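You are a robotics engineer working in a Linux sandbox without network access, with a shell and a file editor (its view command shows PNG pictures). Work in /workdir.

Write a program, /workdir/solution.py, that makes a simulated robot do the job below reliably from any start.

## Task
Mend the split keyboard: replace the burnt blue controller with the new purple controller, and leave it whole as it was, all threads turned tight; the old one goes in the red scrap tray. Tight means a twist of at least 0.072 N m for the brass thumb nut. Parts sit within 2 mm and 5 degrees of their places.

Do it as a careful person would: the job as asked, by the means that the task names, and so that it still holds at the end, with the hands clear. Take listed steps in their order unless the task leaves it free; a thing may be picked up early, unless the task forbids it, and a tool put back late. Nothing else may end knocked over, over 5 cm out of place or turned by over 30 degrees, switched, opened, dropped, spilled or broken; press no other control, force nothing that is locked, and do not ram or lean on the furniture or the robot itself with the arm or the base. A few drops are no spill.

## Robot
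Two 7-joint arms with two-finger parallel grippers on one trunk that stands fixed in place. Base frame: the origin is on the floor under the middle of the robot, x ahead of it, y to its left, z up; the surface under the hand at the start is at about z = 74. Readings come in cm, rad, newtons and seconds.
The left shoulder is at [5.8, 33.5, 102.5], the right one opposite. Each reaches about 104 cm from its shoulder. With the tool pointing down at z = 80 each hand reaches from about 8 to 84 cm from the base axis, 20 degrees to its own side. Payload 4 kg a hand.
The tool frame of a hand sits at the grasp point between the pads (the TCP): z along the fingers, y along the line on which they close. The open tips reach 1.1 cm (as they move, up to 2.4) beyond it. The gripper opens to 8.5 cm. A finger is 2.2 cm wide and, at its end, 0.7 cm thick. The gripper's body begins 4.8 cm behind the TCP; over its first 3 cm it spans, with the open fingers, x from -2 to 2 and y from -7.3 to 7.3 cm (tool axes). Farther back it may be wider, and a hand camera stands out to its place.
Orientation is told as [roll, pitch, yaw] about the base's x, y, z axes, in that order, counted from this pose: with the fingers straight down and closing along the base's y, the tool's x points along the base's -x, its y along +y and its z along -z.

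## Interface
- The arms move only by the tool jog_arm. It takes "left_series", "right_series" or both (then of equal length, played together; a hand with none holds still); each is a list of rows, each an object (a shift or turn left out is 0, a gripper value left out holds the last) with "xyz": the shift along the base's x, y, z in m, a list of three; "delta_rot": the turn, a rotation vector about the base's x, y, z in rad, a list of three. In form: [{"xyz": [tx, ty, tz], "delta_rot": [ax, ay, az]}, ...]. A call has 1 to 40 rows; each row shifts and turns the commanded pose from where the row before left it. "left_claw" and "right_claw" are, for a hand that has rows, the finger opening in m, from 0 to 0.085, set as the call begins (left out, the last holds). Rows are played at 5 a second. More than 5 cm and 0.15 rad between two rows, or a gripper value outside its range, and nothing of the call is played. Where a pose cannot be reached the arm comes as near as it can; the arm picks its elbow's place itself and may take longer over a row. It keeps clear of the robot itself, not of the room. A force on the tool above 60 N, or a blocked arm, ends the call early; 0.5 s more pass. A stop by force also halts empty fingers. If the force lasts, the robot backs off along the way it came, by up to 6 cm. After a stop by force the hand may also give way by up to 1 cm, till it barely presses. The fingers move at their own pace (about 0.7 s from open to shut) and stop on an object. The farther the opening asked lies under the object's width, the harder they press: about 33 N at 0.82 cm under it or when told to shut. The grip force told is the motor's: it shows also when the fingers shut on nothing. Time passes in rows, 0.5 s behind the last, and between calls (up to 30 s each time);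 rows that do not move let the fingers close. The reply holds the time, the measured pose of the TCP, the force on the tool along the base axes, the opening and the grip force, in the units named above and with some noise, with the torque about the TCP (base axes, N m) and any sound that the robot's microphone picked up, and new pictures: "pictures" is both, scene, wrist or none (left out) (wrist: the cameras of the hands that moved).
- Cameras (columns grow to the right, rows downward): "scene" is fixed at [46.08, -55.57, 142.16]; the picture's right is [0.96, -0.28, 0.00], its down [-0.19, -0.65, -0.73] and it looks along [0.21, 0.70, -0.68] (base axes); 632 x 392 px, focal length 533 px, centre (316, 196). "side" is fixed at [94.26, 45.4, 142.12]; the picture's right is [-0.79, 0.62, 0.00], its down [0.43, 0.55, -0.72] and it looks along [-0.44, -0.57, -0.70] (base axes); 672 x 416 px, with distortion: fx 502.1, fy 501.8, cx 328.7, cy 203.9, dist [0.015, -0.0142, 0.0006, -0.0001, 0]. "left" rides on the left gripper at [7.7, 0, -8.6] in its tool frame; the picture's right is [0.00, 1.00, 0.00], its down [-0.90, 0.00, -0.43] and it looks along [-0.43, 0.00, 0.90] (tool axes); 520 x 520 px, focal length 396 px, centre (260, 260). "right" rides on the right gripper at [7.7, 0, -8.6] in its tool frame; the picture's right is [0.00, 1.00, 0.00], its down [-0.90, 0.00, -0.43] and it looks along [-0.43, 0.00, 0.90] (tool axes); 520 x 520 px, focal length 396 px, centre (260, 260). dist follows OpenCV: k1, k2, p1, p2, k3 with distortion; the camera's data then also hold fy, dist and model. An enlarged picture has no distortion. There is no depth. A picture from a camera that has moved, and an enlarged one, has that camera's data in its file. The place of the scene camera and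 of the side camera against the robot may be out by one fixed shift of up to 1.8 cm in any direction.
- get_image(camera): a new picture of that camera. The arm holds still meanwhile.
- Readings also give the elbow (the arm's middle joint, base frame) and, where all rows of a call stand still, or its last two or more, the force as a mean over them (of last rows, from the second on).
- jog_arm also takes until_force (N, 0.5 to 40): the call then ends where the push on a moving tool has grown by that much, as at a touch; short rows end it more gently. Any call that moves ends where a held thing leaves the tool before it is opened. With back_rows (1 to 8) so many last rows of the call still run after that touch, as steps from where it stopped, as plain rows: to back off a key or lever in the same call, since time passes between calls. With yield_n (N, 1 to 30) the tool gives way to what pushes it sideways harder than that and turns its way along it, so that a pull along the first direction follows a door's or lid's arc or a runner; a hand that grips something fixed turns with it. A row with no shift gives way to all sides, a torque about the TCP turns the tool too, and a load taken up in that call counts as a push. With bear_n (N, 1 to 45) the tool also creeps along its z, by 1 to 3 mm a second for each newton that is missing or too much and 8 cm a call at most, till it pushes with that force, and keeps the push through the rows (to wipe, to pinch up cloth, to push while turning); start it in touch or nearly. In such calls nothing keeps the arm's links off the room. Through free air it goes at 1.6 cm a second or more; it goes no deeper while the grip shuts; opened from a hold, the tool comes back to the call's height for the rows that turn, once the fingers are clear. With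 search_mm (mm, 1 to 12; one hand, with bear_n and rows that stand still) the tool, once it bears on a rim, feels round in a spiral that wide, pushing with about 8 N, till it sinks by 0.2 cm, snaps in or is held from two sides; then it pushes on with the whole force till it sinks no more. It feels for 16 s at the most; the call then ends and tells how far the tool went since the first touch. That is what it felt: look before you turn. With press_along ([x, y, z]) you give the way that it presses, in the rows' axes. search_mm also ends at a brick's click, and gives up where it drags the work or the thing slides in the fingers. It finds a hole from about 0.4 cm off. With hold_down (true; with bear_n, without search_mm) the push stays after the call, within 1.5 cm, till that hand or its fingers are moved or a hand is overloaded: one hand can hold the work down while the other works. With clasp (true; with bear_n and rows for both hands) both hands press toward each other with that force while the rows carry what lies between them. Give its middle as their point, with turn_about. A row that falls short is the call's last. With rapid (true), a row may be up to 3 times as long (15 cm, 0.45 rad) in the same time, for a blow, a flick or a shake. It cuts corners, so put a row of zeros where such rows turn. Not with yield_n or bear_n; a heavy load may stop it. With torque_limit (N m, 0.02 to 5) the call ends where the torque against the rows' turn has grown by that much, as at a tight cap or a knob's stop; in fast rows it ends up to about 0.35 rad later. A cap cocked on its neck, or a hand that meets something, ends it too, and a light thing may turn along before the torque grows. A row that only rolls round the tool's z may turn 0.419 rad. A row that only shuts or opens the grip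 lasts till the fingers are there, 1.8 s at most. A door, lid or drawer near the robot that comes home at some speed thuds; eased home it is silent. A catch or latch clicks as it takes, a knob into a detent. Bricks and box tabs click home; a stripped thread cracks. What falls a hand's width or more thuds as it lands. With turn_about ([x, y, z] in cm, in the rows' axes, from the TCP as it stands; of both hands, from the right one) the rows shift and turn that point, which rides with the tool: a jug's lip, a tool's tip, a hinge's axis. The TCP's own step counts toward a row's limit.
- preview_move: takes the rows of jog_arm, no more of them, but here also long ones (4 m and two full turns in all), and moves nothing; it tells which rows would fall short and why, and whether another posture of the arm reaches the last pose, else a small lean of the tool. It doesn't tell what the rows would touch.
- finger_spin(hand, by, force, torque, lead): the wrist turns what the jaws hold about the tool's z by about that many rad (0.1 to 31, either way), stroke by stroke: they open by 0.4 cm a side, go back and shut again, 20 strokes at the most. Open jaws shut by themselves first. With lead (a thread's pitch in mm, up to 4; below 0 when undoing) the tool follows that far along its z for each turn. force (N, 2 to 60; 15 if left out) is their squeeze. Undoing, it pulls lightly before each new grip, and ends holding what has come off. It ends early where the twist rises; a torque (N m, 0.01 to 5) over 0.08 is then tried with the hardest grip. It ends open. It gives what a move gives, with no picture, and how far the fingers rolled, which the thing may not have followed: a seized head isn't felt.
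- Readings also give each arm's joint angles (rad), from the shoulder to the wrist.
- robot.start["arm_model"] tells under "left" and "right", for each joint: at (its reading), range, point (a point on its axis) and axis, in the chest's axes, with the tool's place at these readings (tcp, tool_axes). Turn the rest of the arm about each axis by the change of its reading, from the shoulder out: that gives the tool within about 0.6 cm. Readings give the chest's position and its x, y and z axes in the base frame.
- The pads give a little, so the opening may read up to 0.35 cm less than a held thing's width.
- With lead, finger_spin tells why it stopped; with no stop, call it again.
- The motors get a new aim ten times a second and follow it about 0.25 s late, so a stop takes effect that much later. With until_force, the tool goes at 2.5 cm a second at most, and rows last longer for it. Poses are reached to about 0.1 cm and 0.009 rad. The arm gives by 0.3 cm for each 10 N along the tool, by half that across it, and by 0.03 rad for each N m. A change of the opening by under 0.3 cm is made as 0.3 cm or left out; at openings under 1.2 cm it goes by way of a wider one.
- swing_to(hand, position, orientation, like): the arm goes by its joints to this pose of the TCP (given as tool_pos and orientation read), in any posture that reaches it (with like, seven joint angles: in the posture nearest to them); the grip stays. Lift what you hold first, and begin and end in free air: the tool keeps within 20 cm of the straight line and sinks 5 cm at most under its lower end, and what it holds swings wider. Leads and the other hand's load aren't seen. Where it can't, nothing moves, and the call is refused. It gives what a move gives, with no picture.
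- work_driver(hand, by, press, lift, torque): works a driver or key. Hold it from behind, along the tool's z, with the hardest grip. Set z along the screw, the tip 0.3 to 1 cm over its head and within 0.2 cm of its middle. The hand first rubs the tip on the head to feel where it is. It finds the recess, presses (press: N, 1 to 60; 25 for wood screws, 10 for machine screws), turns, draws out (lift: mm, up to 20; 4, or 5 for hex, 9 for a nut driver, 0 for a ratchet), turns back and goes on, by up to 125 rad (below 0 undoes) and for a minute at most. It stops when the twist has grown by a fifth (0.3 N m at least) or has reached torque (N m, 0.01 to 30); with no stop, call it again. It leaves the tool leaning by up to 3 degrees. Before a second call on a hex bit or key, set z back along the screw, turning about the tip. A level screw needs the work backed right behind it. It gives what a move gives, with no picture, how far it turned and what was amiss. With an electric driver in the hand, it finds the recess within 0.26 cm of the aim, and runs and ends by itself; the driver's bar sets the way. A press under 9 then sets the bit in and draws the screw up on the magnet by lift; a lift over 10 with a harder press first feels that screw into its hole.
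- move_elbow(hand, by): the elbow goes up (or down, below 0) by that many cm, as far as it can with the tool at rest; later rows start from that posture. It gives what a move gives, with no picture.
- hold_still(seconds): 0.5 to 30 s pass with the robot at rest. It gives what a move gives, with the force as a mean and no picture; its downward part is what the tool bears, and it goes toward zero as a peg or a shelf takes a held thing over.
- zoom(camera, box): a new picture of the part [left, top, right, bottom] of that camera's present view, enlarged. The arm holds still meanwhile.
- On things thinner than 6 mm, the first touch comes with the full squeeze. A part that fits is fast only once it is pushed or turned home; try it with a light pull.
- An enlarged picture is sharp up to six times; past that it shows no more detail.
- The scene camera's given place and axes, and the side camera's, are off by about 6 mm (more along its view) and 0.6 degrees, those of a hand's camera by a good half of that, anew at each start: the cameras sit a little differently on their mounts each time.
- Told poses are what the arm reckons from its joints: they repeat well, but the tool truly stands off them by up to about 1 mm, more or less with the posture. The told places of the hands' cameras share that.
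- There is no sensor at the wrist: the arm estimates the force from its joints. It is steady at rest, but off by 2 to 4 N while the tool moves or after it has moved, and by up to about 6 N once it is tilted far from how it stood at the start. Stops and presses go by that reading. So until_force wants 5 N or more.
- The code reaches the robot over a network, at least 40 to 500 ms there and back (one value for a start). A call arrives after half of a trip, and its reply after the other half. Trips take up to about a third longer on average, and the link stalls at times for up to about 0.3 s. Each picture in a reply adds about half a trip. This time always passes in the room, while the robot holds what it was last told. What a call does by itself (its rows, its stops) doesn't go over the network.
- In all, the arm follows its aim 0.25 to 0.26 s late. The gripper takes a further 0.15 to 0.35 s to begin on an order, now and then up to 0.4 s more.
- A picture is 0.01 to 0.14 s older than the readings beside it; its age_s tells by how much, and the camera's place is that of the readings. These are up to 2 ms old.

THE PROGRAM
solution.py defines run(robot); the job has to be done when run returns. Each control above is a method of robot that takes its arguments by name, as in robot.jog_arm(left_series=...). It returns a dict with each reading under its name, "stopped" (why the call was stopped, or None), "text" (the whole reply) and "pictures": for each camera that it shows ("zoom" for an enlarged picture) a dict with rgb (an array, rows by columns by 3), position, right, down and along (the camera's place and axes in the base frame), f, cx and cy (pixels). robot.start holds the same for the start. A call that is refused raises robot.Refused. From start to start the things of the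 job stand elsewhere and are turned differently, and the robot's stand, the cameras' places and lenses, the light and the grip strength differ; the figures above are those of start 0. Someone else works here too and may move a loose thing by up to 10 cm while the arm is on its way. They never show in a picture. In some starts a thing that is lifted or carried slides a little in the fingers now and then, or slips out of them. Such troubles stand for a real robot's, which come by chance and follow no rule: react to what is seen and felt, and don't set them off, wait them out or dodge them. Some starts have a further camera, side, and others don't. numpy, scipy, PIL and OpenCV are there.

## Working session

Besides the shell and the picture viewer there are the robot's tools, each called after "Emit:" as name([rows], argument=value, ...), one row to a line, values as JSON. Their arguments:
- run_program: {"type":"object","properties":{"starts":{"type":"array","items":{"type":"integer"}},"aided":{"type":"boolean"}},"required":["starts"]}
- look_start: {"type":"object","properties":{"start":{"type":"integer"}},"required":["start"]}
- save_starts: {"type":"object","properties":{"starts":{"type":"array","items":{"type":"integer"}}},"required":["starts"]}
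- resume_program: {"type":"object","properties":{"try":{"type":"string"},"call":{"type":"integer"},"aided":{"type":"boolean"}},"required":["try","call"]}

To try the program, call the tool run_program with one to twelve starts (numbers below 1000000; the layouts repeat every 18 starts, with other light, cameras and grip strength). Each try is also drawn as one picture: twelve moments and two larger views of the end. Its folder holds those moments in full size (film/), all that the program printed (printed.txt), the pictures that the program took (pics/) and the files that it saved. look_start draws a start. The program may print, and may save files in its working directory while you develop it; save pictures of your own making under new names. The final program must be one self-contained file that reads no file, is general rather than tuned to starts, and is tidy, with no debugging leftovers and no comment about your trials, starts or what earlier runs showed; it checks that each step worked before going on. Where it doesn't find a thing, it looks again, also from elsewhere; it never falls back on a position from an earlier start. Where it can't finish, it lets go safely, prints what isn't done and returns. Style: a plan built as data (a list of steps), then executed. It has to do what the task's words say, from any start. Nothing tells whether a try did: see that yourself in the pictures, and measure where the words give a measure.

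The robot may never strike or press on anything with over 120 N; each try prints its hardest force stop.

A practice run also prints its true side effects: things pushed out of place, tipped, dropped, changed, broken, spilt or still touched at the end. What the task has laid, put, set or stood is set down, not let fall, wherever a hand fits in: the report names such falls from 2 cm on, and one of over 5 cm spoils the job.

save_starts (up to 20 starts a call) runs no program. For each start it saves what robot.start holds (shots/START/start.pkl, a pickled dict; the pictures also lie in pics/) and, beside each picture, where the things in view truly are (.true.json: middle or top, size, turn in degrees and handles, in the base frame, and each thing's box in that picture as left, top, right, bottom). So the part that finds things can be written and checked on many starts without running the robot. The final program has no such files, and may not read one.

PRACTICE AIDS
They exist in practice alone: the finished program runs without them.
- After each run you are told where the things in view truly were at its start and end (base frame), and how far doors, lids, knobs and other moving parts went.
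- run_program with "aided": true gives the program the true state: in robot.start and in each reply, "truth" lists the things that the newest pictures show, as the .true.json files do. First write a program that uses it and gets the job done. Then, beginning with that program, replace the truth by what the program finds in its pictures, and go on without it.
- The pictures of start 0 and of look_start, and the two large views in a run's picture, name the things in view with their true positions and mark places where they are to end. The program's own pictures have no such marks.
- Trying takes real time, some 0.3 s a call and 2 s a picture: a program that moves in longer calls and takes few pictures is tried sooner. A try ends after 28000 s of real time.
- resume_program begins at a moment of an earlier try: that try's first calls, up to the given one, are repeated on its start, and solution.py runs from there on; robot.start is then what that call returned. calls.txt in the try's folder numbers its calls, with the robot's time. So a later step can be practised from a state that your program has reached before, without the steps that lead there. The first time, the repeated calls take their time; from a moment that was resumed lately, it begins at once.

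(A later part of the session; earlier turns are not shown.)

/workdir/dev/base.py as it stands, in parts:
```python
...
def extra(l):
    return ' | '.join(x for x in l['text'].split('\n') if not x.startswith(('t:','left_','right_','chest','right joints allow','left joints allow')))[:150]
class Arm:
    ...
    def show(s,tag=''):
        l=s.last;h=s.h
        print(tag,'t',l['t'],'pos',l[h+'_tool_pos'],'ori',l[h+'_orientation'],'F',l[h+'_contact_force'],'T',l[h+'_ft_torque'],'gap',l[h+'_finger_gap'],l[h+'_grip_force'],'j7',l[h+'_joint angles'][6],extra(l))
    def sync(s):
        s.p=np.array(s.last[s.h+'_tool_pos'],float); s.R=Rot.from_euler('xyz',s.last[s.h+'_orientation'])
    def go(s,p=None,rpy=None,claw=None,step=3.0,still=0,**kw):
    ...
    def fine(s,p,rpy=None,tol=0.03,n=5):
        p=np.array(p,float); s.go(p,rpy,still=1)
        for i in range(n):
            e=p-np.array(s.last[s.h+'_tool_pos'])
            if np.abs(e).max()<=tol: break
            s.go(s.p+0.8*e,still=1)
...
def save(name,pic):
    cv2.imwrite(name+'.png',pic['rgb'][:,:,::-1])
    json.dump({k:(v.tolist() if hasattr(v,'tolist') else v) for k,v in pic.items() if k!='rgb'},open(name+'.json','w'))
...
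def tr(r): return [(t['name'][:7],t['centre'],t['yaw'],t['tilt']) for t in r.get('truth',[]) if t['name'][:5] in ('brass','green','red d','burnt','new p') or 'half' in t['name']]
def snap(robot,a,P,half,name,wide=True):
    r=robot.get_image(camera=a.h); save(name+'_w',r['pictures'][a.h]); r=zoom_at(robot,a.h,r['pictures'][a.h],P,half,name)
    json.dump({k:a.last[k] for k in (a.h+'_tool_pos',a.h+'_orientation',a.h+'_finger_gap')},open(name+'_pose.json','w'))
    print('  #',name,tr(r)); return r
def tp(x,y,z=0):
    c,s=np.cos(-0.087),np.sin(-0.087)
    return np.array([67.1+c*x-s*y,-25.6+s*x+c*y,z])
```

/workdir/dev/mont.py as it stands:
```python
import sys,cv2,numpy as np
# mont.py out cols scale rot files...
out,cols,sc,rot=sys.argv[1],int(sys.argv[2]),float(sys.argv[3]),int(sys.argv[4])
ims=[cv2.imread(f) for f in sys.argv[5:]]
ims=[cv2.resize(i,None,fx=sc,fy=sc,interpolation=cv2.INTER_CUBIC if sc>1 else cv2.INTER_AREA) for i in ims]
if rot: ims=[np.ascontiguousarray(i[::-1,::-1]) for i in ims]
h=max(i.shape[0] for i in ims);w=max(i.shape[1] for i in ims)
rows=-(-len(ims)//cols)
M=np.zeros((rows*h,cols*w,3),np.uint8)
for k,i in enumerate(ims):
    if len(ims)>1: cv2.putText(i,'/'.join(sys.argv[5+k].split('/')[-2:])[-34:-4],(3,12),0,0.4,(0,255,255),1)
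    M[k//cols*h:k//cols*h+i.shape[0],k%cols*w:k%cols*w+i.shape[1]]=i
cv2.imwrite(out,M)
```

Emit:
resume_program(try="007_start0", call=22, aided=true)

```text
start 0: the program ran to its end; ended at 301 s after 80 calls; force stops 0; side effects: sk display is still touched; picture: runs/008_start0/film.png
truly, at the start (base frame, cm): green acrylic guard middle [65.2, -5.2, 77.6], turned -90.0 degrees; new purple controller middle [64.1, -19.3, 75.0], turned -95.0 degrees; red display module middle [65.4, -5.2, 76.8], turned -90.0 degrees; brass thumb nut middle [68.4, -6.5, 78.3], turned -90.0 degrees; brass thumb nut middle [62.0, -3.9, 78.3], turned -90.0 degrees; burnt blue controller middle [66.0, -5.2, 75.9], turned -90.0 degrees; scrap top [60.5, 18.2, 74.4], turned -58.0 degrees; beige spares tray middle [67.1, -25.6, 74.6], turned -95.0 degrees; red scrap tray middle [60.5, 18.2, 75.1], turned -58.0 degrees; split keyboard half middle [64.0, 0.0, 76.3], turned -90.0 degrees
truly, at the end (base frame, cm): green acrylic guard middle [69.0, -31.9, 75.3], turned -95.0 degrees; new purple controller middle [64.1, -19.3, 75.0], turned -95.0 degrees; red display module middle [65.4, -5.3, 81.8], turned -90.0 degrees; brass thumb nut middle [71.7, -24.5, 74.9], turned -74.0 degrees; brass thumb nut middle [72.1, -20.0, 74.9], turned -75.0 degrees; burnt blue controller middle [66.0, -5.2, 75.9], turned -90.0 degrees; scrap top [60.5, 18.2, 74.4], turned -58.0 degrees; split keyboard half middle [64.0, 0.0, 76.3], turned -90.0 degrees; beige spares tray middle [67.1, -25.6, 74.6], turned -95.0 degrees; red scrap tray middle [60.5, 18.2, 75.1], turned -58.0 degrees; split keyboard leaflet middle [94.4, -4.1, 87.3], turned -92.0 degrees; yellow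 duster middle [64.3, 50.6, 76.7], its own corners [[66.1, 46.4, 74.5], [75.8, 50.3, 74.5], [68.3, 44.2, 74.5], [53.0, 51.2, 74.1]], 25% lying open; blue cloth basket middle [68.0, 51.0, 75.7], turned -90.0 degrees
 asked; the commanded pose now lies on the row's line, as far along as 
at guard t 265.5 pos [65.18, -5.18, 79.48] ori [0.002, 0.0, 0.003] F [-1.2, 1.3, 1.0] T [0.1, -0.21, 0.23] gap 5.28 0.0 j7 2.346 
down t 277.1 pos [68.98, -31.88, 77.24] ori [-0.002, -0.001, -0.087] F [-1.1, 0.9, 0.1] T [-0.01, -0.04, 0.15] gap 3.8 18.9 j7 2.604 stopped in row 10 (right hand): the force on the tool changed by as much as was asked; the commanded pose now lies on the row's line, as far along as 
  # d0 [('green a', [69.0, -31.9, 75.3], -95.0, 0), ('new pur', [64.1, -19.3, 75.0], -95.0, 0), ('red dis', [65.4, -5.2, 76.8], -90.0, 0), ('brass t', [71.7, -24.5, 74.9], -74.0, 0), ('brass t', [72.1, -20.0, 74.9], -75.0, 0), ('burnt b', [66.0, -5.2, 75.9], -90.0, 0), ('split k', [64.0, 0.0, 76.3], -90.0, 0)]
at disp t 289.9 pos [64.52, -5.31, 79.0] ori [0.0, 0.0, 0.002] F [0.5, -0.1, -1.0] T [0.18, 0.22, -0.09] gap 2.6 0.0 j7 2.327 
grip t 292.0 pos [64.52, -5.27, 79.01] ori [0.002, 0.0, 0.002] F [0.7, 0.0, -1.0] T [0.19, 0.19, -0.1] gap 1.4 28.4 j7 2.327 
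  # d1 [('green a', [69.0, -31.9, 75.3], -95.0, 0), ('new pur', [64.1, -19.3, 75.0], -95.0, 0), ('red dis', [65.4, -5.2, 76.8], -90.0, 0), ('brass t', [71.7, -24.5, 74.9], -74.0, 0), ('brass t', [72.1, -20.0, 74.9], -75.0, 0), ('burnt b', [66.0, -5.2, 75.9], -90.0, 0), ('split k', [64.0, 0.0, 76.3], -90.0, 0)]
pull t 294.0 pos [64.51, -5.27, 79.28] ori [0.002, 0.0, 0.002] F [0.8, 0.3, -0.8] T [0.12, 0.12, -0.11] gap 1.4 28.5 j7 2.328 heard: pop
pull t 295.7 pos [64.49, -5.29, 79.49] ori [0.002, 0.0, 0.002] F [0.8, 0.2, -1.2] T [0.12, 0.15, -0.07] gap 1.4 28.7 j7 2.33 
pull t 297.3 pos [64.49, -5.28, 79.74] ori [0.002, 0.0, 0.002] F [0.7, 0.5, -1.2] T [0.07, 0.17, -0.09] gap 1.4 28.5 j7 2.33 
pull t 298.9 pos [64.47, -5.29, 79.99] ori [0.002, 0.0, 0.002] F [0.8, 0.4, -1.1] T [0.1, 0.2, -0.04] gap 1.4 29.0 j7 2.33 
  # d2 [('green a', [69.0, -31.9, 75.3], -95.0, 0), ('new pur', [64.1, -19.3, 75.0], -95.0, 0), ('red dis', [65.4, -5.3, 77.8], -90.0, 0), ('brass t', [71.7, -24.5, 74.9], -74.0, 0), ('brass t', [72.1, -20.0, 74.9], -75.0, 0), ('burnt b', [66.0, -5.2, 75.9], -90.0, 0), ('split k', [64.0, 0.0, 76.3], -90.0, 0)]
  # d3 [('green a', [69.0, -31.9, 75.3], -95.0, 0), ('new pur', [64.1, -19.3, 75.0], -95.0, 0), ('red dis', [65.4, -5.2, 81.8], -90.0, 0), ('brass t', [71.7, -24.5, 74.9], -74.0, 0), ('brass t', [72.1, -20.0, 74.9], -75.0, 0), ('burnt b', [66.0, -5.2, 75.9], -90.0, 0), ('split k', [64.0, 0.0, 76.3], -90.0, 0)]
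```

```bash
cd /workdir/runs/008_start0; cut -c1-330 printed.txt;  python3 ../../dev/mont.py /tmp/m.png 3 0.8 1 n[01].png d[0-3].png
```

```text
  # n0 [('green a', [65.2, -5.2, 77.6], -90.0, 0), ('new pur', [64.1, -19.3, 75.0], -95.0, 0), ('red dis', [65.4, -5.2, 76.8], -90.0, 0), ('brass t', [68.4, -6.5, 78.3], -90.0, 0), ('brass t', [62.0, -3.9, 78.7], 106.0, 0), ('burnt b', [66.0, -5.2, 75.9], -90.0, 0), ('split k', [64.0, 0.0, 76.3], -90.0, 0)]
spin t 116.9 pos [61.93, -3.98, 80.97] ori [0.003, 0.002, 0.525] F [-1.0, 0.5, -1.6] T [0.04, -0.03, -0.06] gap 1.52 32.4 j7 2.709 fingers rolled: -3.665 | strokes: 2 | stopped: it has come off its thread and is still held
down t 124.6 pos [72.06, -20.01, 76.81] ori [0.002, -0.002, 0.004] F [0.0, 0.2, 0.0] T [0.01, 0.06, 0.04] gap 1.52 32.6 j7 2.592 stopped in row 14 (right hand): the force on the tool changed by as much as was asked; the commanded pose now lies on the row's line, as far along as 
at nut t 137.6 pos [68.38, -6.55, 80.3] ori [0.0, 0.0, -0.002] F [-0.2, -0.1, -0.5] T [0.12, -0.05, 0.06] gap 2.64 0.0 j7 2.414 
back t 143.8 pos [68.36, -6.59, 80.26] ori [0.0, 0.0, 1.283] F [0.0, 0.1, -0.1] T [0.26, 0.06, 0.1] gap 2.32 0.1 j7 -1.932 
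fwd t 150.6 pos [68.31, -6.53, 80.43] ori [0.0, 0.0, 0.0] F [-1.8, 3.3, 1.0] T [0.13, 0.0, -0.05] gap 1.56 19.0 j7 2.374 
back t 156.5 pos [68.42, -6.54, 80.39] ori [-0.004, -0.003, 1.279] F [-1.2, 0.6, -0.4] T [-0.01, -0.11, 0.29] gap 2.4 0.1 j7 -1.897 
fwd t 163.7 pos [68.36, -6.55, 80.51] ori [0.003, 0.002, 0.009] F [-0.9, 3.5, 1.6] T [-0.07, -0.06, 0.12] gap 1.6 19.2 j7 2.395 
back t 169.6 pos [68.37, -6.63, 80.48] ori [-0.002, 0.0, 1.274] F [0.8, 0.4, 0.6] T [0.1, 0.1, 0.2] gap 2.4 0.0 j7 -1.927 
fwd t 176.4 pos [68.29, -6.54, 80.5] ori [-0.002, 0.002, 0.003] F [-3.3, 3.1, 0.9] T [0.01, -0.08, 0.11] gap 1.56 19.0 j7 2.417 
back t 182.3 pos [68.41, -6.63, 80.47] ori [-0.003, 0.002, 1.274] F [-0.2, 0.2, -1.1] T [0.13, 0.02, -0.14] gap 2.4 0.1 j7 -1.929 
fwd t 189.1 pos [68.32, -6.55, 80.59] ori [-0.002, 0.0, 0.002] F [-2.0, 0.8, 1.5] T [0.07, 0.09, -0.09] gap 1.6 18.9 j7 2.419 
back t 195.1 pos [68.39, -6.57, 80.57] ori [-0.002, 0.0, 1.279] F [-0.1, -0.2, -0.5] T [0.21, -0.08, 0.06] gap 2.4 0.1 j7 -1.915 
fwd t 201.8 pos [68.38, -6.55, 80.67] ori [0.002, 0.005, 0.005] F [-3.3, 2.8, 1.6] T [-0.05, 0.1, 0.03] gap 1.56 18.8 j7 2.4 
back t 208.2 pos [68.39, -6.57, 80.61] ori [-0.003, 0.003, 1.273] F [-0.9, -0.1, -0.2] T [0.15, -0.11, -0.01] gap 2.4 0.0 j7 -1.923 
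fwd t 215.8 pos [68.38, -6.53, 80.68] ori [-0.002, -0.002, 0.0] F [-1.5, 1.0, 0.6] T [0.09, 0.13, 0.01] gap 1.6 19.9 j7 2.391 
back t 221.7 pos [68.34, -6.54, 80.76] ori [-0.002, -0.002, 1.281] F [-0.7, -0.6, -0.5] T [0.03, -0.02, 0.08] gap 2.4 0.1 j7 -1.946 
fwd t 229.3 pos [68.39, -6.55, 80.85] ori [-0.002, 0.004, 0.0] F [-0.4, 0.7, 2.1] T [-0.11, 0.0, 0.1] gap 1.56 18.6 j7 2.403 
  # n1 [('green a', [65.2, -5.2, 77.6], -90.0, 0), ('new pur', [64.1, -19.3, 75.0], -95.0, 0), ('red dis', [65.4, -5.2, 76.8], -90.0, 0), ('brass t', [68.4, -6.5, 78.7], 106.0, 0), ('brass t', [72.1, -20.0, 74.9], -75.0, 0), ('burnt b', [66.0, -5.2, 75.9], -90.0, 0), ('split k', [64.0, 0.0, 76.3], -90.0, 0)]
spin t 248.6 pos [68.47, -6.53, 81.35] ori [0.002, 0.002, 0.349] F [0.1, -0.1, -1.1] T [0.0, 0.0, 0.03] gap 1.56 32.7 j7 2.782 fingers rolled: -3.491 | strokes: 2 | stopped: it has come off its thread and is still held
down t 255.8 pos [71.75, -24.55, 77.04] ori [0.002, 0.0, 0.002] F [-0.6, 0.8, -0.7] T [-0.03, -0.08, -0.04] gap 1.56 32.9 j7 2.66 stopped in row 12 (right hand): the force on the tool changed by as much as was asked; the commanded pose now lies on the row's line, as far along as 
at guard t 265.5 pos [65.18, -5.18, 79.48] ori [0.002, 0.0, 0.003] F [-1.2, 1.3, 1.0] T [0.1, -0.21, 0.23] gap 5.28 0.0 j7 2.346 
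down t 277.1 pos [68.98, -31.88, 77.24] ori [-0.002, -0.001, -0.087] F [-1.1, 0.9, 0.1] T [-0.01, -0.04, 0.15] gap 3.8 18.9 j7 2.604 stopped in row 10 (right hand): the force on the tool changed by as much as was asked; the commanded pose now lies on the row's line, as far along as 
  # d0 [('green a', [69.0, -31.9, 75.3], -95.0, 0), ('new pur', [64.1, -19.3, 75.0], -95.0, 0), ('red dis', [65.4, -5.2, 76.8], -90.0, 0), ('brass t', [71.7, -24.5, 74.9], -74.0, 0), ('brass t', [72.1, -20.0, 74.9], -75.0, 0), ('burnt b', [66.0, -5.2, 75.9], -90.0, 0), ('split k', [64.0, 0.0, 76.3], -90.0, 0)]
at disp t 289.9 pos [64.52, -5.31, 79.0] ori [0.0, 0.0, 0.002] F [0.5, -0.1, -1.0] T [0.18, 0.22, -0.09] gap 2.6 0.0 j7 2.327 
grip t 292.0 pos [64.52, -5.27, 79.01] ori [0.002, 0.0, 0.002] F [0.7, 0.0, -1.0] T [0.19, 0.19, -0.1] gap 1.4 28.4 j7 2.327 
  # d1 [('green a', [69.0, -31.9, 75.3], -95.0, 0), ('new pur', [64.1, -19.3, 75.0], -95.0, 0), ('red dis', [65.4, -5.2, 76.8], -90.0, 0), ('brass t', [71.7, -24.5, 74.9], -74.0, 0), ('brass t', [72.1, -20.0, 74.9], -75.0, 0), ('burnt b', [66.0, -5.2, 75.9], -90.0, 0), ('split k', [64.0, 0.0, 76.3], -90.0, 0)]
pull t 294.0 pos [64.51, -5.27, 79.28] ori [0.002, 0.0, 0.002] F [0.8, 0.3, -0.8] T [0.12, 0.12, -0.11] gap 1.4 28.5 j7 2.328 heard: pop
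pull t 295.7 pos [64.49, -5.29, 79.49] ori [0.002, 0.0, 0.002] F [0.8, 0.2, -1.2] T [0.12, 0.15, -0.07] gap 1.4 28.7 j7 2.33 
pull t 297.3 pos [64.49, -5.28, 79.74] ori [0.002, 0.0, 0.002] F [0.7, 0.5, -1.2] T [0.07, 0.17, -0.09] gap 1.4 28.5 j7 2.33 
pull t 298.9 pos [64.47, -5.29, 79.99] ori [0.002, 0.0, 0.002] F [0.8, 0.4, -1.1] T [0.1, 0.2, -0.04] gap 1.4 29.0 j7 2.33 
  # d2 [('green a', [69.0, -31.9, 75.3], -95.0, 0), ('new pur', [64.1, -19.3, 75.0], -95.0, 0), ('red dis', [65.4, -5.3, 77.8], -90.0, 0), ('brass t', [71.7, -24.5, 74.9], -74.0, 0), ('brass t', [72.1, -20.0, 74.9], -75.0, 0), ('burnt b', [66.0, -5.2, 75.9], -90.0, 0), ('split k', [64.0, 0.0, 76.3], -90.0, 0)]
  # d3 [('green a', [69.0, -31.9, 75.3], -95.0, 0), ('new pur', [64.1, -19.3, 75.0], -95.0, 0), ('red dis', [65.4, -5.2, 81.8], -90.0, 0), ('brass t', [71.7, -24.5, 74.9], -74.0, 0), ('brass t', [72.1, -20.0, 74.9], -75.0, 0), ('burnt b', [66.0, -5.2, 75.9], -90.0, 0), ('split k', [64.0, 0.0, 76.3], -90.0, 0)]
```

```bash
cd /workdir; python3 - <<'E'
s=open('dev/base.py').read()
s=s.replace("""print('  #',name,tr(r)); return r""","""t=tr(r); global SEEN
    print('  #',name,[x for x in t if x not in SEEN]); SEEN=t; return r
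SEEN=[]""")
s=s.replace("""('t:','left_','right_','chest','right joints allow','left joints allow')))[:150]""","""('t:','left_','right_','chest','right joints allow','left joints allow'))).replace("the force on the tool changed by as much as was asked; the commanded pose now lies on the row's line, as far along as the tool got",'FORCE')[:260]""")
s=s.replace(""",'j7',l[h+'_joint angles'][6]""","").replace(""",'T',l[h+'_ft_torque']""","")
open('dev/base.py','w').write(s)
E
cat dev/base.py > solution.py; cat >> solution.py <<'E'
def run(robot):
    kb=np.array([64.,0,0])
    a=Arm(robot,'right')
    P=tp(-4.5,-2)
    a.go(P+[0,0,84],[0,0,0]); a.go(P+[0,0,77.7])
    a.go(P+[0,0,76],step=0.1,until_force=5); a.show('down'); snap(robot,a,P+[0.9,0,75],2.5,'dd0')
    a.go(claw=2.6,still=4); snap(robot,a,P+[0.9,0,75],2.5,'dd1'); a.go(P+[0.9,0,83],claw=2.6); snap(robot,a,P+[0.9,0,75],2.5,'dd2')
    a.go(P+[0.9,0,83],[0,0,-1.57],claw=8.5); snap(robot,a,P+[0.9,0,75],2.5,'dd3')
    a.go(P+[0.9,3,80.5],[0,-0.6,-1.57]);a.show(); a.sync(); snap(robot,a,P+[0.9,0,75],2.5,'dd4')
    N=np.array([64.1,-19.3,75])
    a.go(N+[0,3,5.5],[0,-0.6,-1.57]);a.show(); a.sync(); snap(robot,a,N,2.2,'nn0')
    a.go(N+[0,0,8],[0,0,-1.57]); snap(robot,a,N,2.2,'nn1')
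    a.go(N+[0,0,8],[0,0,0]); snap(robot,a,N,2.2,'nn2')
    c=kb+[2.0,-5.23,0]
    a.go(c+[0,0,84],[0,0,0],claw=2.9); snap(robot,a,c+[0,0,76],2.8,'c0')
    a.fine(c+[0,0,78.15]); a.show('at old')
    a.go(claw=0.9,still=4); a.show('grip'); snap(robot,a,c+[0,0,76],2.4,'c1')
    for i in range(4):
        a.go(a.p+[0,0,0.25],step=0.1,still=2); a.show('pull')
    snap(robot,a,c+[0,0,76.8],2.4,'c2')
    a.go(a.p+[0,0,5]); snap(robot,a,a.p+[0,0,-2.2],2.2,'c3')
    S=np.array([60.5,18.2,0])
    a.go(S+[0,0,84]); a.show(); a.go(S+[0,0,78]); a.go(S+[0,0,76],step=0.1,until_force=5); a.show('down')
    a.go(claw=2.9,still=4); a.go(S+[0,0,85]); snap(robot,a,S+[0,0,75],7,'sc')
    a.go(c+[0,0,84],claw=8.5); snap(robot,a,c+[-0.5,0,75.5],2.8,'b0');snap(robot,a,c+[-0.5,0,75.5],5,'b0a')
    a.go(c+[4,0,83],[0,0.35,0]); snap(robot,a,c+[-0.5,0,75.5],2.8,'b1')
    a.go(c+[0,0,84],[0,0,-1.57]); snap(robot,a,c+[-0.5,0,75.5],2.8,'b2');snap(robot,a,c+[-0.5,0,75.5],5,'b2a')
    a.go(c+[0,2,82],[0,-0.4,-1.57]); a.sync(); snap(robot,a,c+[-0.5,0,75.5],2.8,'b3');snap(robot,a,c+[-0.5,0,76.5],5,'b3a')
    a.go(c+[0,0,84],[0,0,-1.57]); a.go(c+[0,0,84],[0,0,-3.1]); snap(robot,a,c+[-0.5,0,75.5],2.8,'b4');snap(robot,a,c+[-0.5,0,75.5],5,'b4a')
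    a.go(c+[0,0,84],[0,0,-1.57]); a.go(c+[0,0,84],[0,0,0])
    N[2]=0
    a.go(N+[0,0,82],[0,0,-0.087],claw=2.9); a.fine(N+[0,0,77.25]); a.show('at new')
    a.go(claw=0.9,still=4); a.show('grip'); a.go(N+[0,0,84]); a.go(c+[0,0,84],[0,0,0]); snap(robot,a,a.p+[0,0,-2.2],2.2,'c4')
    a.fine(c+[0,0,79]); snap(robot,a,c+[0,0,76.3],2.4,'c5'); a.show()
E
```

```text
(no output)
```

Emit:
resume_program(try="008_start0", call=80, aided=true)

```text
start 0: the program ran to its end; ended at 372 s after 97 calls; force stops 0; side effects: sk new is still touched; picture: runs/009_start0/film.png
truly, at the start (base frame, cm): green acrylic guard middle [65.2, -5.2, 77.6], turned -90.0 degrees; new purple controller middle [64.1, -19.3, 75.0], turned -95.0 degrees; red display module middle [65.4, -5.2, 76.8], turned -90.0 degrees; brass thumb nut middle [68.4, -6.5, 78.3], turned -90.0 degrees; brass thumb nut middle [62.0, -3.9, 78.3], turned -90.0 degrees; burnt blue controller middle [66.0, -5.2, 75.9], turned -90.0 degrees; scrap top [60.5, 18.2, 74.4], turned -58.0 degrees; beige spares tray middle [67.1, -25.6, 74.6], turned -95.0 degrees; red scrap tray middle [60.5, 18.2, 75.1], turned -58.0 degrees; split keyboard half middle [64.0, 0.0, 76.3], turned -90.0 degrees
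truly, at the end (base frame, cm): green acrylic guard middle [69.0, -31.9, 75.3], turned -95.0 degrees; new purple controller middle [66.1, -5.2, 76.7], turned -90.0 degrees; red display module middle [60.6, 14.3, 75.8], turned -91.0 degrees; brass thumb nut middle [71.7, -24.5, 74.9], turned -74.0 degrees; brass thumb nut middle [72.2, -20.0, 74.9], turned -75.0 degrees; burnt blue controller middle [61.3, 14.3, 75.0], turned -91.0 degrees; scrap top [60.6, 17.6, 74.4], turned -58.0 degrees; split keyboard half middle [64.0, 0.0, 76.3], turned -90.0 degrees; beige spares tray middle [67.1, -25.5, 74.6], turned -95.0 degrees; red scrap tray middle [60.6, 17.6, 75.1], turned -58.0 degrees; split keyboard leaflet middle [94.4, -4.1, 87.3], turned -92.0 degrees; yellow duster middle [64.3, 50.6, 76.7], its own corners [[66.1, 46.4, 74.5], [75.8, 50.3, 74.5], [68.3, 44.2, 74.5], [53.0, 51.2, 74.1]], 25% lying open; blue cloth basket middle [68.0, 51.0, 75.7], turned -90.0 degrees
 5.2 0.1 stopped in row 18 (right hand): FORCE
  # dd0 [('green a', [69.0, -31.9, 75.3], -95.0, 0), ('new pur', [64.1, -19.3, 75.0], -95.0, 0), ('red dis', [65.4, -5.2, 76.8], -90.0, 0), ('brass t', [71.7, -24.5, 74.9], -74.0, 0), ('brass t', [72.1, -20.0, 74.9], -75.0, 0), ('burnt b', [66.0, -5.2, 75.9], -90.0, 0), ('split k', [64.0, 0.0, 76.3], -90.0, 0)]
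  # dd1 [('new pur', [64.2, -19.3, 75.0], -95.0, 0), ('brass t', [72.2, -20.0, 74.9], -75.0, 0)]
  # dd2 []
  # dd3 []
 t 296.4 pos [63.43, -24.23, 80.5] ori [0.0, -0.593, -1.572] F [0.0, -0.2, 1.0] gap 8.48 0.0 
  # dd4 []
 t 298.0 pos [64.04, -16.34, 80.53] ori [-0.004, -0.602, -1.571] F [0.2, 0.3, -0.5] gap 8.48 0.0 
  # nn0 []
  # nn1 []
  # nn2 []
  # c0 []
at old t 312.4 pos [65.97, -5.23, 78.24] ori [0.007, -0.002, 0.003] F [0.2, -0.5, -0.6] gap 2.88 0.0 
grip t 314.5 pos [65.97, -5.25, 78.24] ori [0.007, -0.002, 0.003] F [-0.1, -1.1, -0.6] gap 1.8 24.0 
  # c1 []
pull t 316.5 pos [66.01, -5.25, 78.44] ori [0.007, -0.002, 0.003] F [-0.4, -0.4, -1.0] gap 1.8 23.7 heard: pop, pop
pull t 318.2 pos [65.98, -5.24, 78.72] ori [0.007, -0.002, 0.003] F [-0.5, 0.6, -1.2] gap 1.8 23.4 
pull t 319.8 pos [65.99, -5.23, 78.89] ori [0.007, -0.002, 0.003] F [-0.5, 0.8, -0.8] gap 1.8 23.4 
pull t 321.4 pos [65.98, -5.23, 79.16] ori [0.007, 0.0, 0.003] F [0.0, 0.2, -1.1] gap 1.8 23.7 
  # c2 [('red dis', [65.4, -5.2, 77.7], -90.0, 0), ('burnt b', [66.0, -5.2, 76.8], -90.0, 0)]
  # c3 [('red dis', [65.4, -5.2, 82.7], -90.0, 0), ('burnt b', [66.1, -5.2, 81.8], -90.0, 0)]
 t 325.7 pos [61.13, 14.62, 83.82] ori [0.009, -0.009, 0.004] F [-0.3, -1.7, -0.5] gap 1.8 23.3 right hand out of reach, approached as far as the arm can: row 8 (row 8: joint 4 at its end (1 is at the shoulder); short by 1.0 cm and 0.0 rad)
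down t 328.5 pos [61.12, 14.62, 78.0] ori [0.01, -0.009, 0.002] F [-1.4, -0.7, 1.2] gap 1.8 22.9 stopped in row 5 (right hand): FORCE
  # sc [('red dis', [60.6, 14.3, 75.8], -91.0, 0), ('burnt b', [61.3, 14.3, 75.0], -91.0, 0)]
  # b0 []
  # b0a []
  # b1 []
  # b2 []
  # b2a []
  # b3 []
  # b3a []
  # b4 []
  # b4a []
at new t 360.8 pos [64.08, -19.29, 77.23] ori [-0.003, 0.0, -0.091] F [0.3, 0.7, -0.8] gap 2.92 0.1 
grip t 362.8 pos [64.08, -19.29, 77.24] ori [-0.003, 0.0, -0.091] F [0.4, 0.6, -0.5] gap 1.8 27.7 
  # c4 [('new pur', [66.1, -5.3, 81.7], -90.0, 1)]
  # c5 [('new pur', [66.1, -5.2, 76.7], -90.0, 1)]
 t 371.4 pos [65.99, -5.24, 79.01] ori [-0.003, -0.002, -0.005] F [-0.3, 0.5, 0.1] gap 1.8 27.8
```

```bash
cd /workdir/runs/009_start0; cut -c1-250 printed.txt | head -24;  python3 ../../dev/mont.py /tmp/m.png 4 0.9 1 dd[0-4].png nn[01].png c[0-4].png; python3 ../../dev/mont.py /tmp/m2.png 3 1.1 1 b[0-4].png c5.png
```

```text
down t 286.4 pos [62.36, -27.19, 76.44] ori [0.0, -0.002, 0.0] F [0.6, -1.3, 0.8] gap 5.2 0.1 stopped in row 18 (right hand): FORCE
  # dd0 [('green a', [69.0, -31.9, 75.3], -95.0, 0), ('new pur', [64.1, -19.3, 75.0], -95.0, 0), ('red dis', [65.4, -5.2, 76.8], -90.0, 0), ('brass t', [71.7, -24.5, 74.9], -74.0, 0), ('brass t', [72.1, -20.0, 74.9], -75.0, 0), ('burnt b', [66.0, -5.
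  # dd1 [('new pur', [64.2, -19.3, 75.0], -95.0, 0), ('brass t', [72.2, -20.0, 74.9], -75.0, 0)]
  # dd2 []
  # dd3 []
 t 296.4 pos [63.43, -24.23, 80.5] ori [0.0, -0.593, -1.572] F [0.0, -0.2, 1.0] gap 8.48 0.0 
  # dd4 []
 t 298.0 pos [64.04, -16.34, 80.53] ori [-0.004, -0.602, -1.571] F [0.2, 0.3, -0.5] gap 8.48 0.0 
  # nn0 []
  # nn1 []
  # nn2 []
  # c0 []
at old t 312.4 pos [65.97, -5.23, 78.24] ori [0.007, -0.002, 0.003] F [0.2, -0.5, -0.6] gap 2.88 0.0 
grip t 314.5 pos [65.97, -5.25, 78.24] ori [0.007, -0.002, 0.003] F [-0.1, -1.1, -0.6] gap 1.8 24.0 
  # c1 []
pull t 316.5 pos [66.01, -5.25, 78.44] ori [0.007, -0.002, 0.003] F [-0.4, -0.4, -1.0] gap 1.8 23.7 heard: pop, pop
pull t 318.2 pos [65.98, -5.24, 78.72] ori [0.007, -0.002, 0.003] F [-0.5, 0.6, -1.2] gap 1.8 23.4 
pull t 319.8 pos [65.99, -5.23, 78.89] ori [0.007, -0.002, 0.003] F [-0.5, 0.8, -0.8] gap 1.8 23.4 
pull t 321.4 pos [65.98, -5.23, 79.16] ori [0.007, 0.0, 0.003] F [0.0, 0.2, -1.1] gap 1.8 23.7 
  # c2 [('red dis', [65.4, -5.2, 77.7], -90.0, 0), ('burnt b', [66.0, -5.2, 76.8], -90.0, 0)]
  # c3 [('red dis', [65.4, -5.2, 82.7], -90.0, 0), ('burnt b', [66.1, -5.2, 81.8], -90.0, 0)]
 t 325.7 pos [61.13, 14.62, 83.82] ori [0.009, -0.009, 0.004] F [-0.3, -1.7, -0.5] gap 1.8 23.3 right hand out of reach, approached as far as the arm can: row 8 (row 8: joint 4 at its end (1 is at the shoulder); short by 1.0 cm and 0.0 rad)
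down t 328.5 pos [61.12, 14.62, 78.0] ori [0.01, -0.009, 0.002] F [-1.4, -0.7, 1.2] gap 1.8 22.9 stopped in row 5 (right hand): FORCE
  # sc [('red dis', [60.6, 14.3, 75.8], -91.0, 0), ('burnt b', [61.3, 14.3, 75.0], -91.0, 0)]
```

View /tmp/m.png

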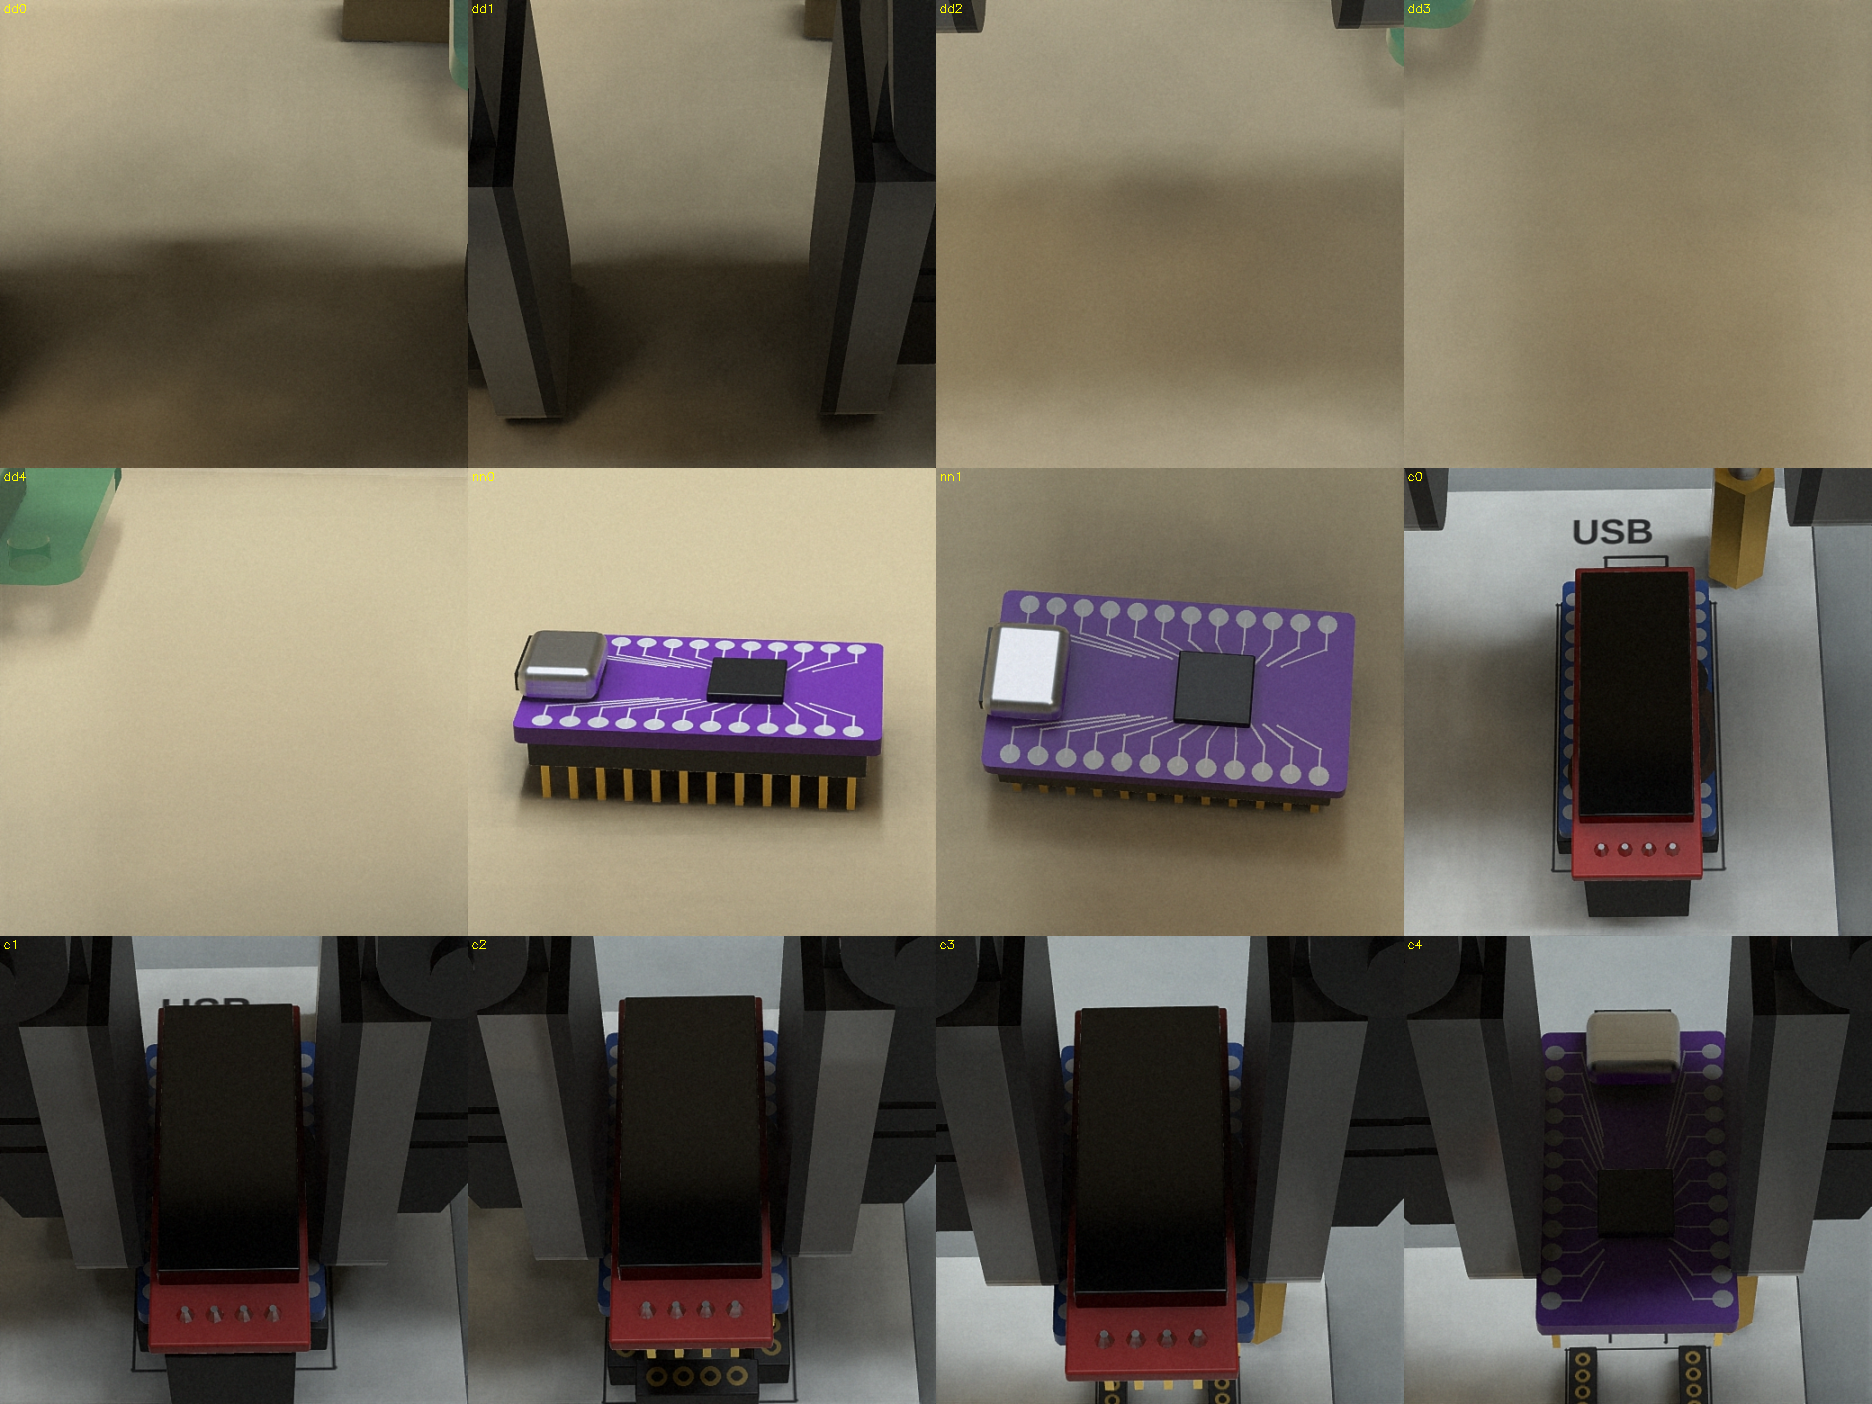

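View /tmp/m2.png

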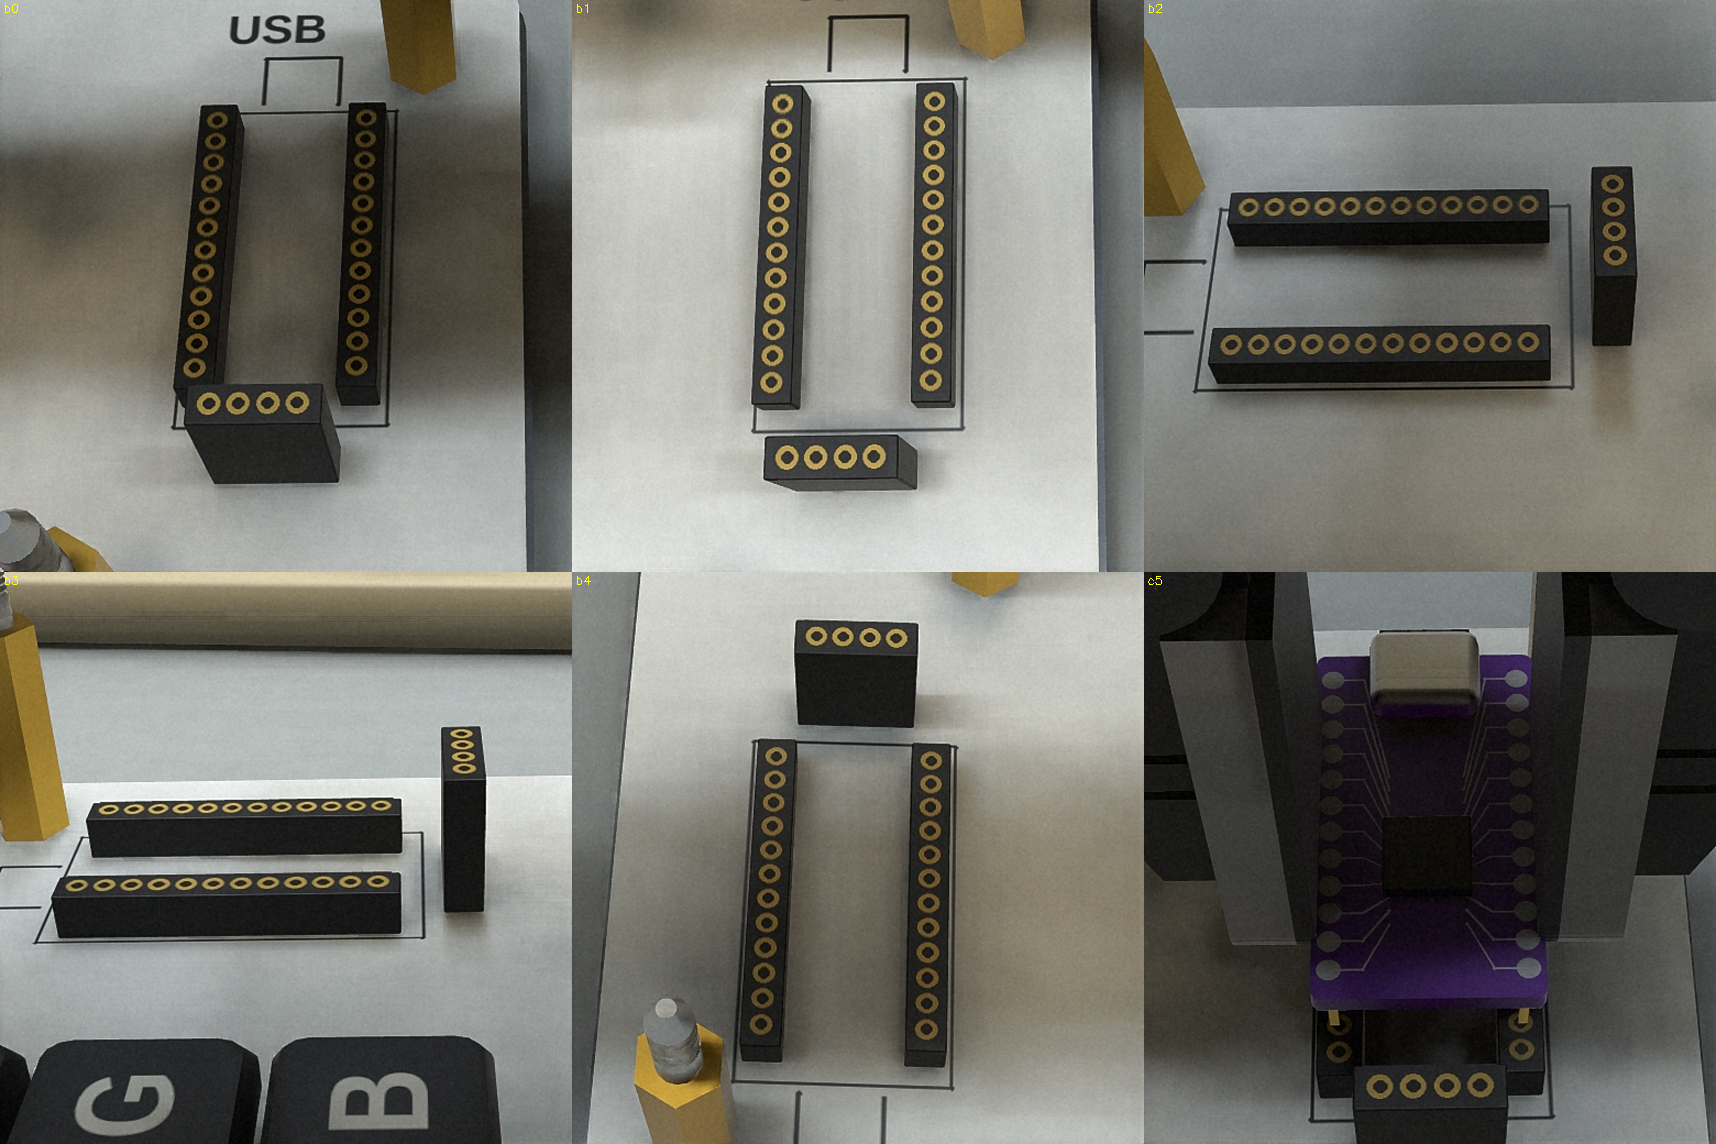

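```bash
cd /workdir; tail -2 runs/009_start0/calls.txt; tail -1 runs/008_start0/calls.txt; cat > dev/geo.py <<'E'
import numpy as np, cv2, json
from scipy.spatial.transform import Rotation as Rot
from scipy.optimize import least_squares
np.set_printoptions(precision=3,suppress=True,linewidth=160)
def load(p):
    d=json.load(open(p+'.json')); d['rgb']=cv2.imread(p+'.png')[:,:,::-1].copy(); d['name']=p; return d
def cam(v,cal):
    R=np.array([v['right'],v['down'],v['along']]); u,_,w=np.linalg.svd(R); R=u@w
    C=np.array(v['position'])+cal[:3]@R
    R=Rot.from_rotvec(cal[3:6]).as_matrix().T@R
    return C,R
def proj(v,X,cal):
    C,R=cam(v,cal); x=(np.atleast_2d(X)-C)@R.T
    f=v['f']*(1+(cal[6] if len(cal)>6 else 0))
    return x[:,:2]/x[:,2:]*f+[v['cx']-.5,v['cy']-.5]
def back(v,uv,z,cal):
    C,R=cam(v,cal); uv=np.atleast_2d(uv)
    d=np.c_[(uv-[v['cx']-.5,v['cy']-.5])/v['f'],np.ones(len(uv))]@R
    return C+d*((z-C[2])/d[:,2])[:,None]
E
cat > dev/ringcal.py <<'E'
from geo import *
def rings(v):
    im=v['rgb'].astype(np.float32); g=cv2.GaussianBlur(im[...,0]-im[...,2],(0,0),0.7)
    m=(g>22).astype(np.uint8)
    n,lab,st,c=cv2.connectedComponentsWithStats(m)
    out=[]
    for i in range(1,n):
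        if 15<st[i,4]<420 and max(st[i,2:4])<26:
            w=np.clip(g,0,None)*cv2.dilate((lab==i).astype(np.uint8),np.ones((3,3)))
            ys,xs=np.nonzero(w); out.append([np.average(xs,weights=w[ys,xs]),np.average(ys,weights=w[ys,xs])])
    return np.array(out)
def model(q):
    x,y,z,th,pitch,row,hx,hz=q
    P=[[ (i-5.5)*pitch,s*row/2,0] for s in(-1,1) for i in range(12)]+[[hx,(i-1.5)*pitch,hz] for i in range(4)]
    return Rot.from_rotvec([0,0,th]).apply(P)+[x,y,z]
V=[load('../runs/009_start0/'+n) for n in 'b0 b1 b2 b3 b4 b0a b2a b3a b4a'.split()]
q=np.array([66,-5.25,75.6,0,.254,1.524,-2.0,.8]); cal=np.zeros(7)
obs=[]
for v in V:
    d=rings(v); p=proj(v,model(q),cal)
    best=None
    for a in d:
        for b in p[:24]:
            s=a-b
            D=np.linalg.norm(p[:24,None]+s-d[None],axis=2).min(1); sc=np.minimum(D,5).sum()
            if best is None or sc<best[0]: best=(sc,s)
    D=np.linalg.norm(p[:,None]+best[1]-d[None],axis=2); j=D.argmin(1); ok=D.min(1)<np.r_[[4]*24,[0]*4]
    obs.append([ok,d[j],d]); print(v['name'][-4:],len(d),ok.sum(),best)
def res(x,free):
    c=np.zeros(7); c[:6]=x[:6]; c[6]=x[6]*free
    r=[((proj(v,model(x[7:]),c)-o[1])[o[0]]/v['f']*16).ravel() for v,o in zip(V,obs)]
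    return np.r_[np.concatenate(r)*100,(x[9]-75.6)*10,x[13:]*1e-6]
x=np.r_[cal,q]
x=least_squares(res,x,args=(0,),loss='soft_l1').x
for it,th in enumerate((25,3)):
  for v,o in zip(V,obs):
    p=proj(v,model(x[7:]),x[:6]); D=np.linalg.norm(p[:,None]-o[2][None],axis=2)
    if it==0:
        far=o[2][D[:24].min(0)>6]
        if len(far)!=4: continue
        e=(p[27]-p[24]); far=far[np.argsort(far@e)]; o[1][24:]=far; o[0][24:]=True
  for free in (0,1):
    s=least_squares(res,x,args=(free,),loss='soft_l1'); print(free,'cal',s.x[:3],np.degrees(s.x[3:6]),s.x[6],'q',s.x[7:],'rms(0.1mm)',np.sqrt(np.mean(s.fun**2)))
    if not free: x=s.x
  break
for v,o in zip(V,obs):
    e=(proj(v,model(x[7:]),x[:6])-o[1])[o[0]]/v['f']*16; print(v['name'][-4:],e.mean(0)*10,e.std(0)*10,'mm')
np.save('cal0.npy',x[:6])
E
cd dev; python3 ringcal.py
```

```text
176 371.5 s get_image
177 371.7 s zoom
102 300.7 s zoom
0/b0 29 24 (np.float64(23.91224720230758), array([ 3.426, -3.377]))
0/b1 28 24 (np.float64(25.259769138090263), array([ 4.058, -6.747]))
0/b2 30 24 (np.float64(22.129709205247725), array([-5.482,  5.075]))
0/b3 24 24 (np.float64(22.014083878965863), array([-3.035,  4.583]))
0/b4 29 24 (np.float64(23.316359583941306), array([ 1.581, 10.318]))
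/b0a 14 7 (np.float64(87.13347538904671), array([ 1.954, -1.67 ]))
/b2a 43 21 (np.float64(25.94881594848276), array([-3.164,  2.65 ]))
/b3a 9 5 (np.float64(97.74895690271633), array([-1.589,  2.78 ]))
/b4a 3 3 (np.float64(105.99932091745015), array([ 0.837, -6.905]))
0 cal [-0.119 -0.019 -0.179] [-0.049  0.303  0.536] -0.07450340538648378 q [65.924 -5.249 75.684  0.     0.256  1.535 -2.237  1.017] rms(0.1mm) 47.7130511522429
1 cal [-0.171 -0.084 -0.35 ] [-0.191  0.511  0.455] 0.0269667784521766 q [65.909 -5.266 75.622  0.002  0.254  1.52  -2.223  1.01 ] rms(0.1mm) 47.73277970221292
0/b0 [ 0.037 -0.105] [0.014 0.033] mm
0/b1 [-0.129  0.051] [0.044 0.038] mm
0/b2 [ 0.042 -0.048] [0.038 0.006] mm
0/b3 [-0.01   0.047] [0.043 0.027] mm
0/b4 [-0.011  0.05 ] [0.021 0.028] mm
/b0a [-5.761 -0.485] [12.667  7.409] mm
/b2a [ 0.067 -0.016] [0.042 0.011] mm
/b3a [-5.296 -0.973] [21.438  7.955] mm
/b4a [-0.077  2.084] [0.01  0.055] mm
```

```bash
cd /workdir/dev; sed -i "s/'b0 b1 b2 b3 b4 b0a b2a b3a b4a'/'b0 b1 b2 b3 b4'/; s/(x\[9\]-75.6)\*10/(x[9]-75.6)*ZW/" ringcal.py; sed -i "1a ZW=10" ringcal.py; python3 ringcal.py | tail -7;  sed "s/^ZW=10/ZW=0.01/; s/np.save.*//" ringcal.py > /tmp/r.py; PYTHONPATH=. python3 /tmp/r.py | tail -7; cat ../runs/009_start0/b0.json; echo; cat ../runs/009_start0/b0_w.json; echo; cat ../runs/009_start0/b0_pose.json
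```

```text
0 cal [-0.143 -0.033 -0.124] [-0.086  0.388  0.341] -2.3576044084526866 q [65.917 -5.252 75.665  0.004  0.256  1.531 -2.233  1.   ] rms(0.1mm) 0.6812269766862779
1 cal [-0.186 -0.093 -0.274] [-116.624  304.09   154.953] 0.024571522702913646 q [65.904 -5.268 75.608  0.005  0.253  1.516 -2.219  0.991] rms(0.1mm) 0.6599418070015048
0/b0 [ 0.033 -0.108] [0.011 0.035] mm
0/b1 [-0.074  0.05 ] [0.036 0.044] mm
0/b2 [ 0.081 -0.06 ] [0.037 0.009] mm
0/b3 [-0.017  0.044] [0.046 0.037] mm
0/b4 [-0.012  0.051] [0.015 0.026] mm
{"position": [58.29, -7.44, 88.51], "right": [-0.0027, 0.9999, 0.0109], "down": [0.8956, -0.0024, 0.4449], "along": [0.4449, 0.011, -0.8955], "f": 1393.0, "cx": 70.3, "cy": 200.3, "age_s": 0.014}
{"position": [58.29, -7.47, 88.53], "right": [-0.0029, 0.9999, 0.0118], "down": [0.8954, -0.0027, 0.4451], "along": [0.4451, 0.0119, -0.8954], "f": 396.5, "cx": 260.0, "cy": 260.0, "age_s": 0.017}
{"right_tool_pos": [66.19, -7.28, 80.11], "right_orientation": [0.014, -0.016, 0.005], "right_finger_gap": 8.52}Traceback (most recent call last):
  File "/tmp/r.py", line 1, in <module>
    from geo import *
  File "/workdir/dev/geo.py", line 1, in <module>
    import numpy as np, cv2, json
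ModuleNotFoundError: No module named 'cv2'
```

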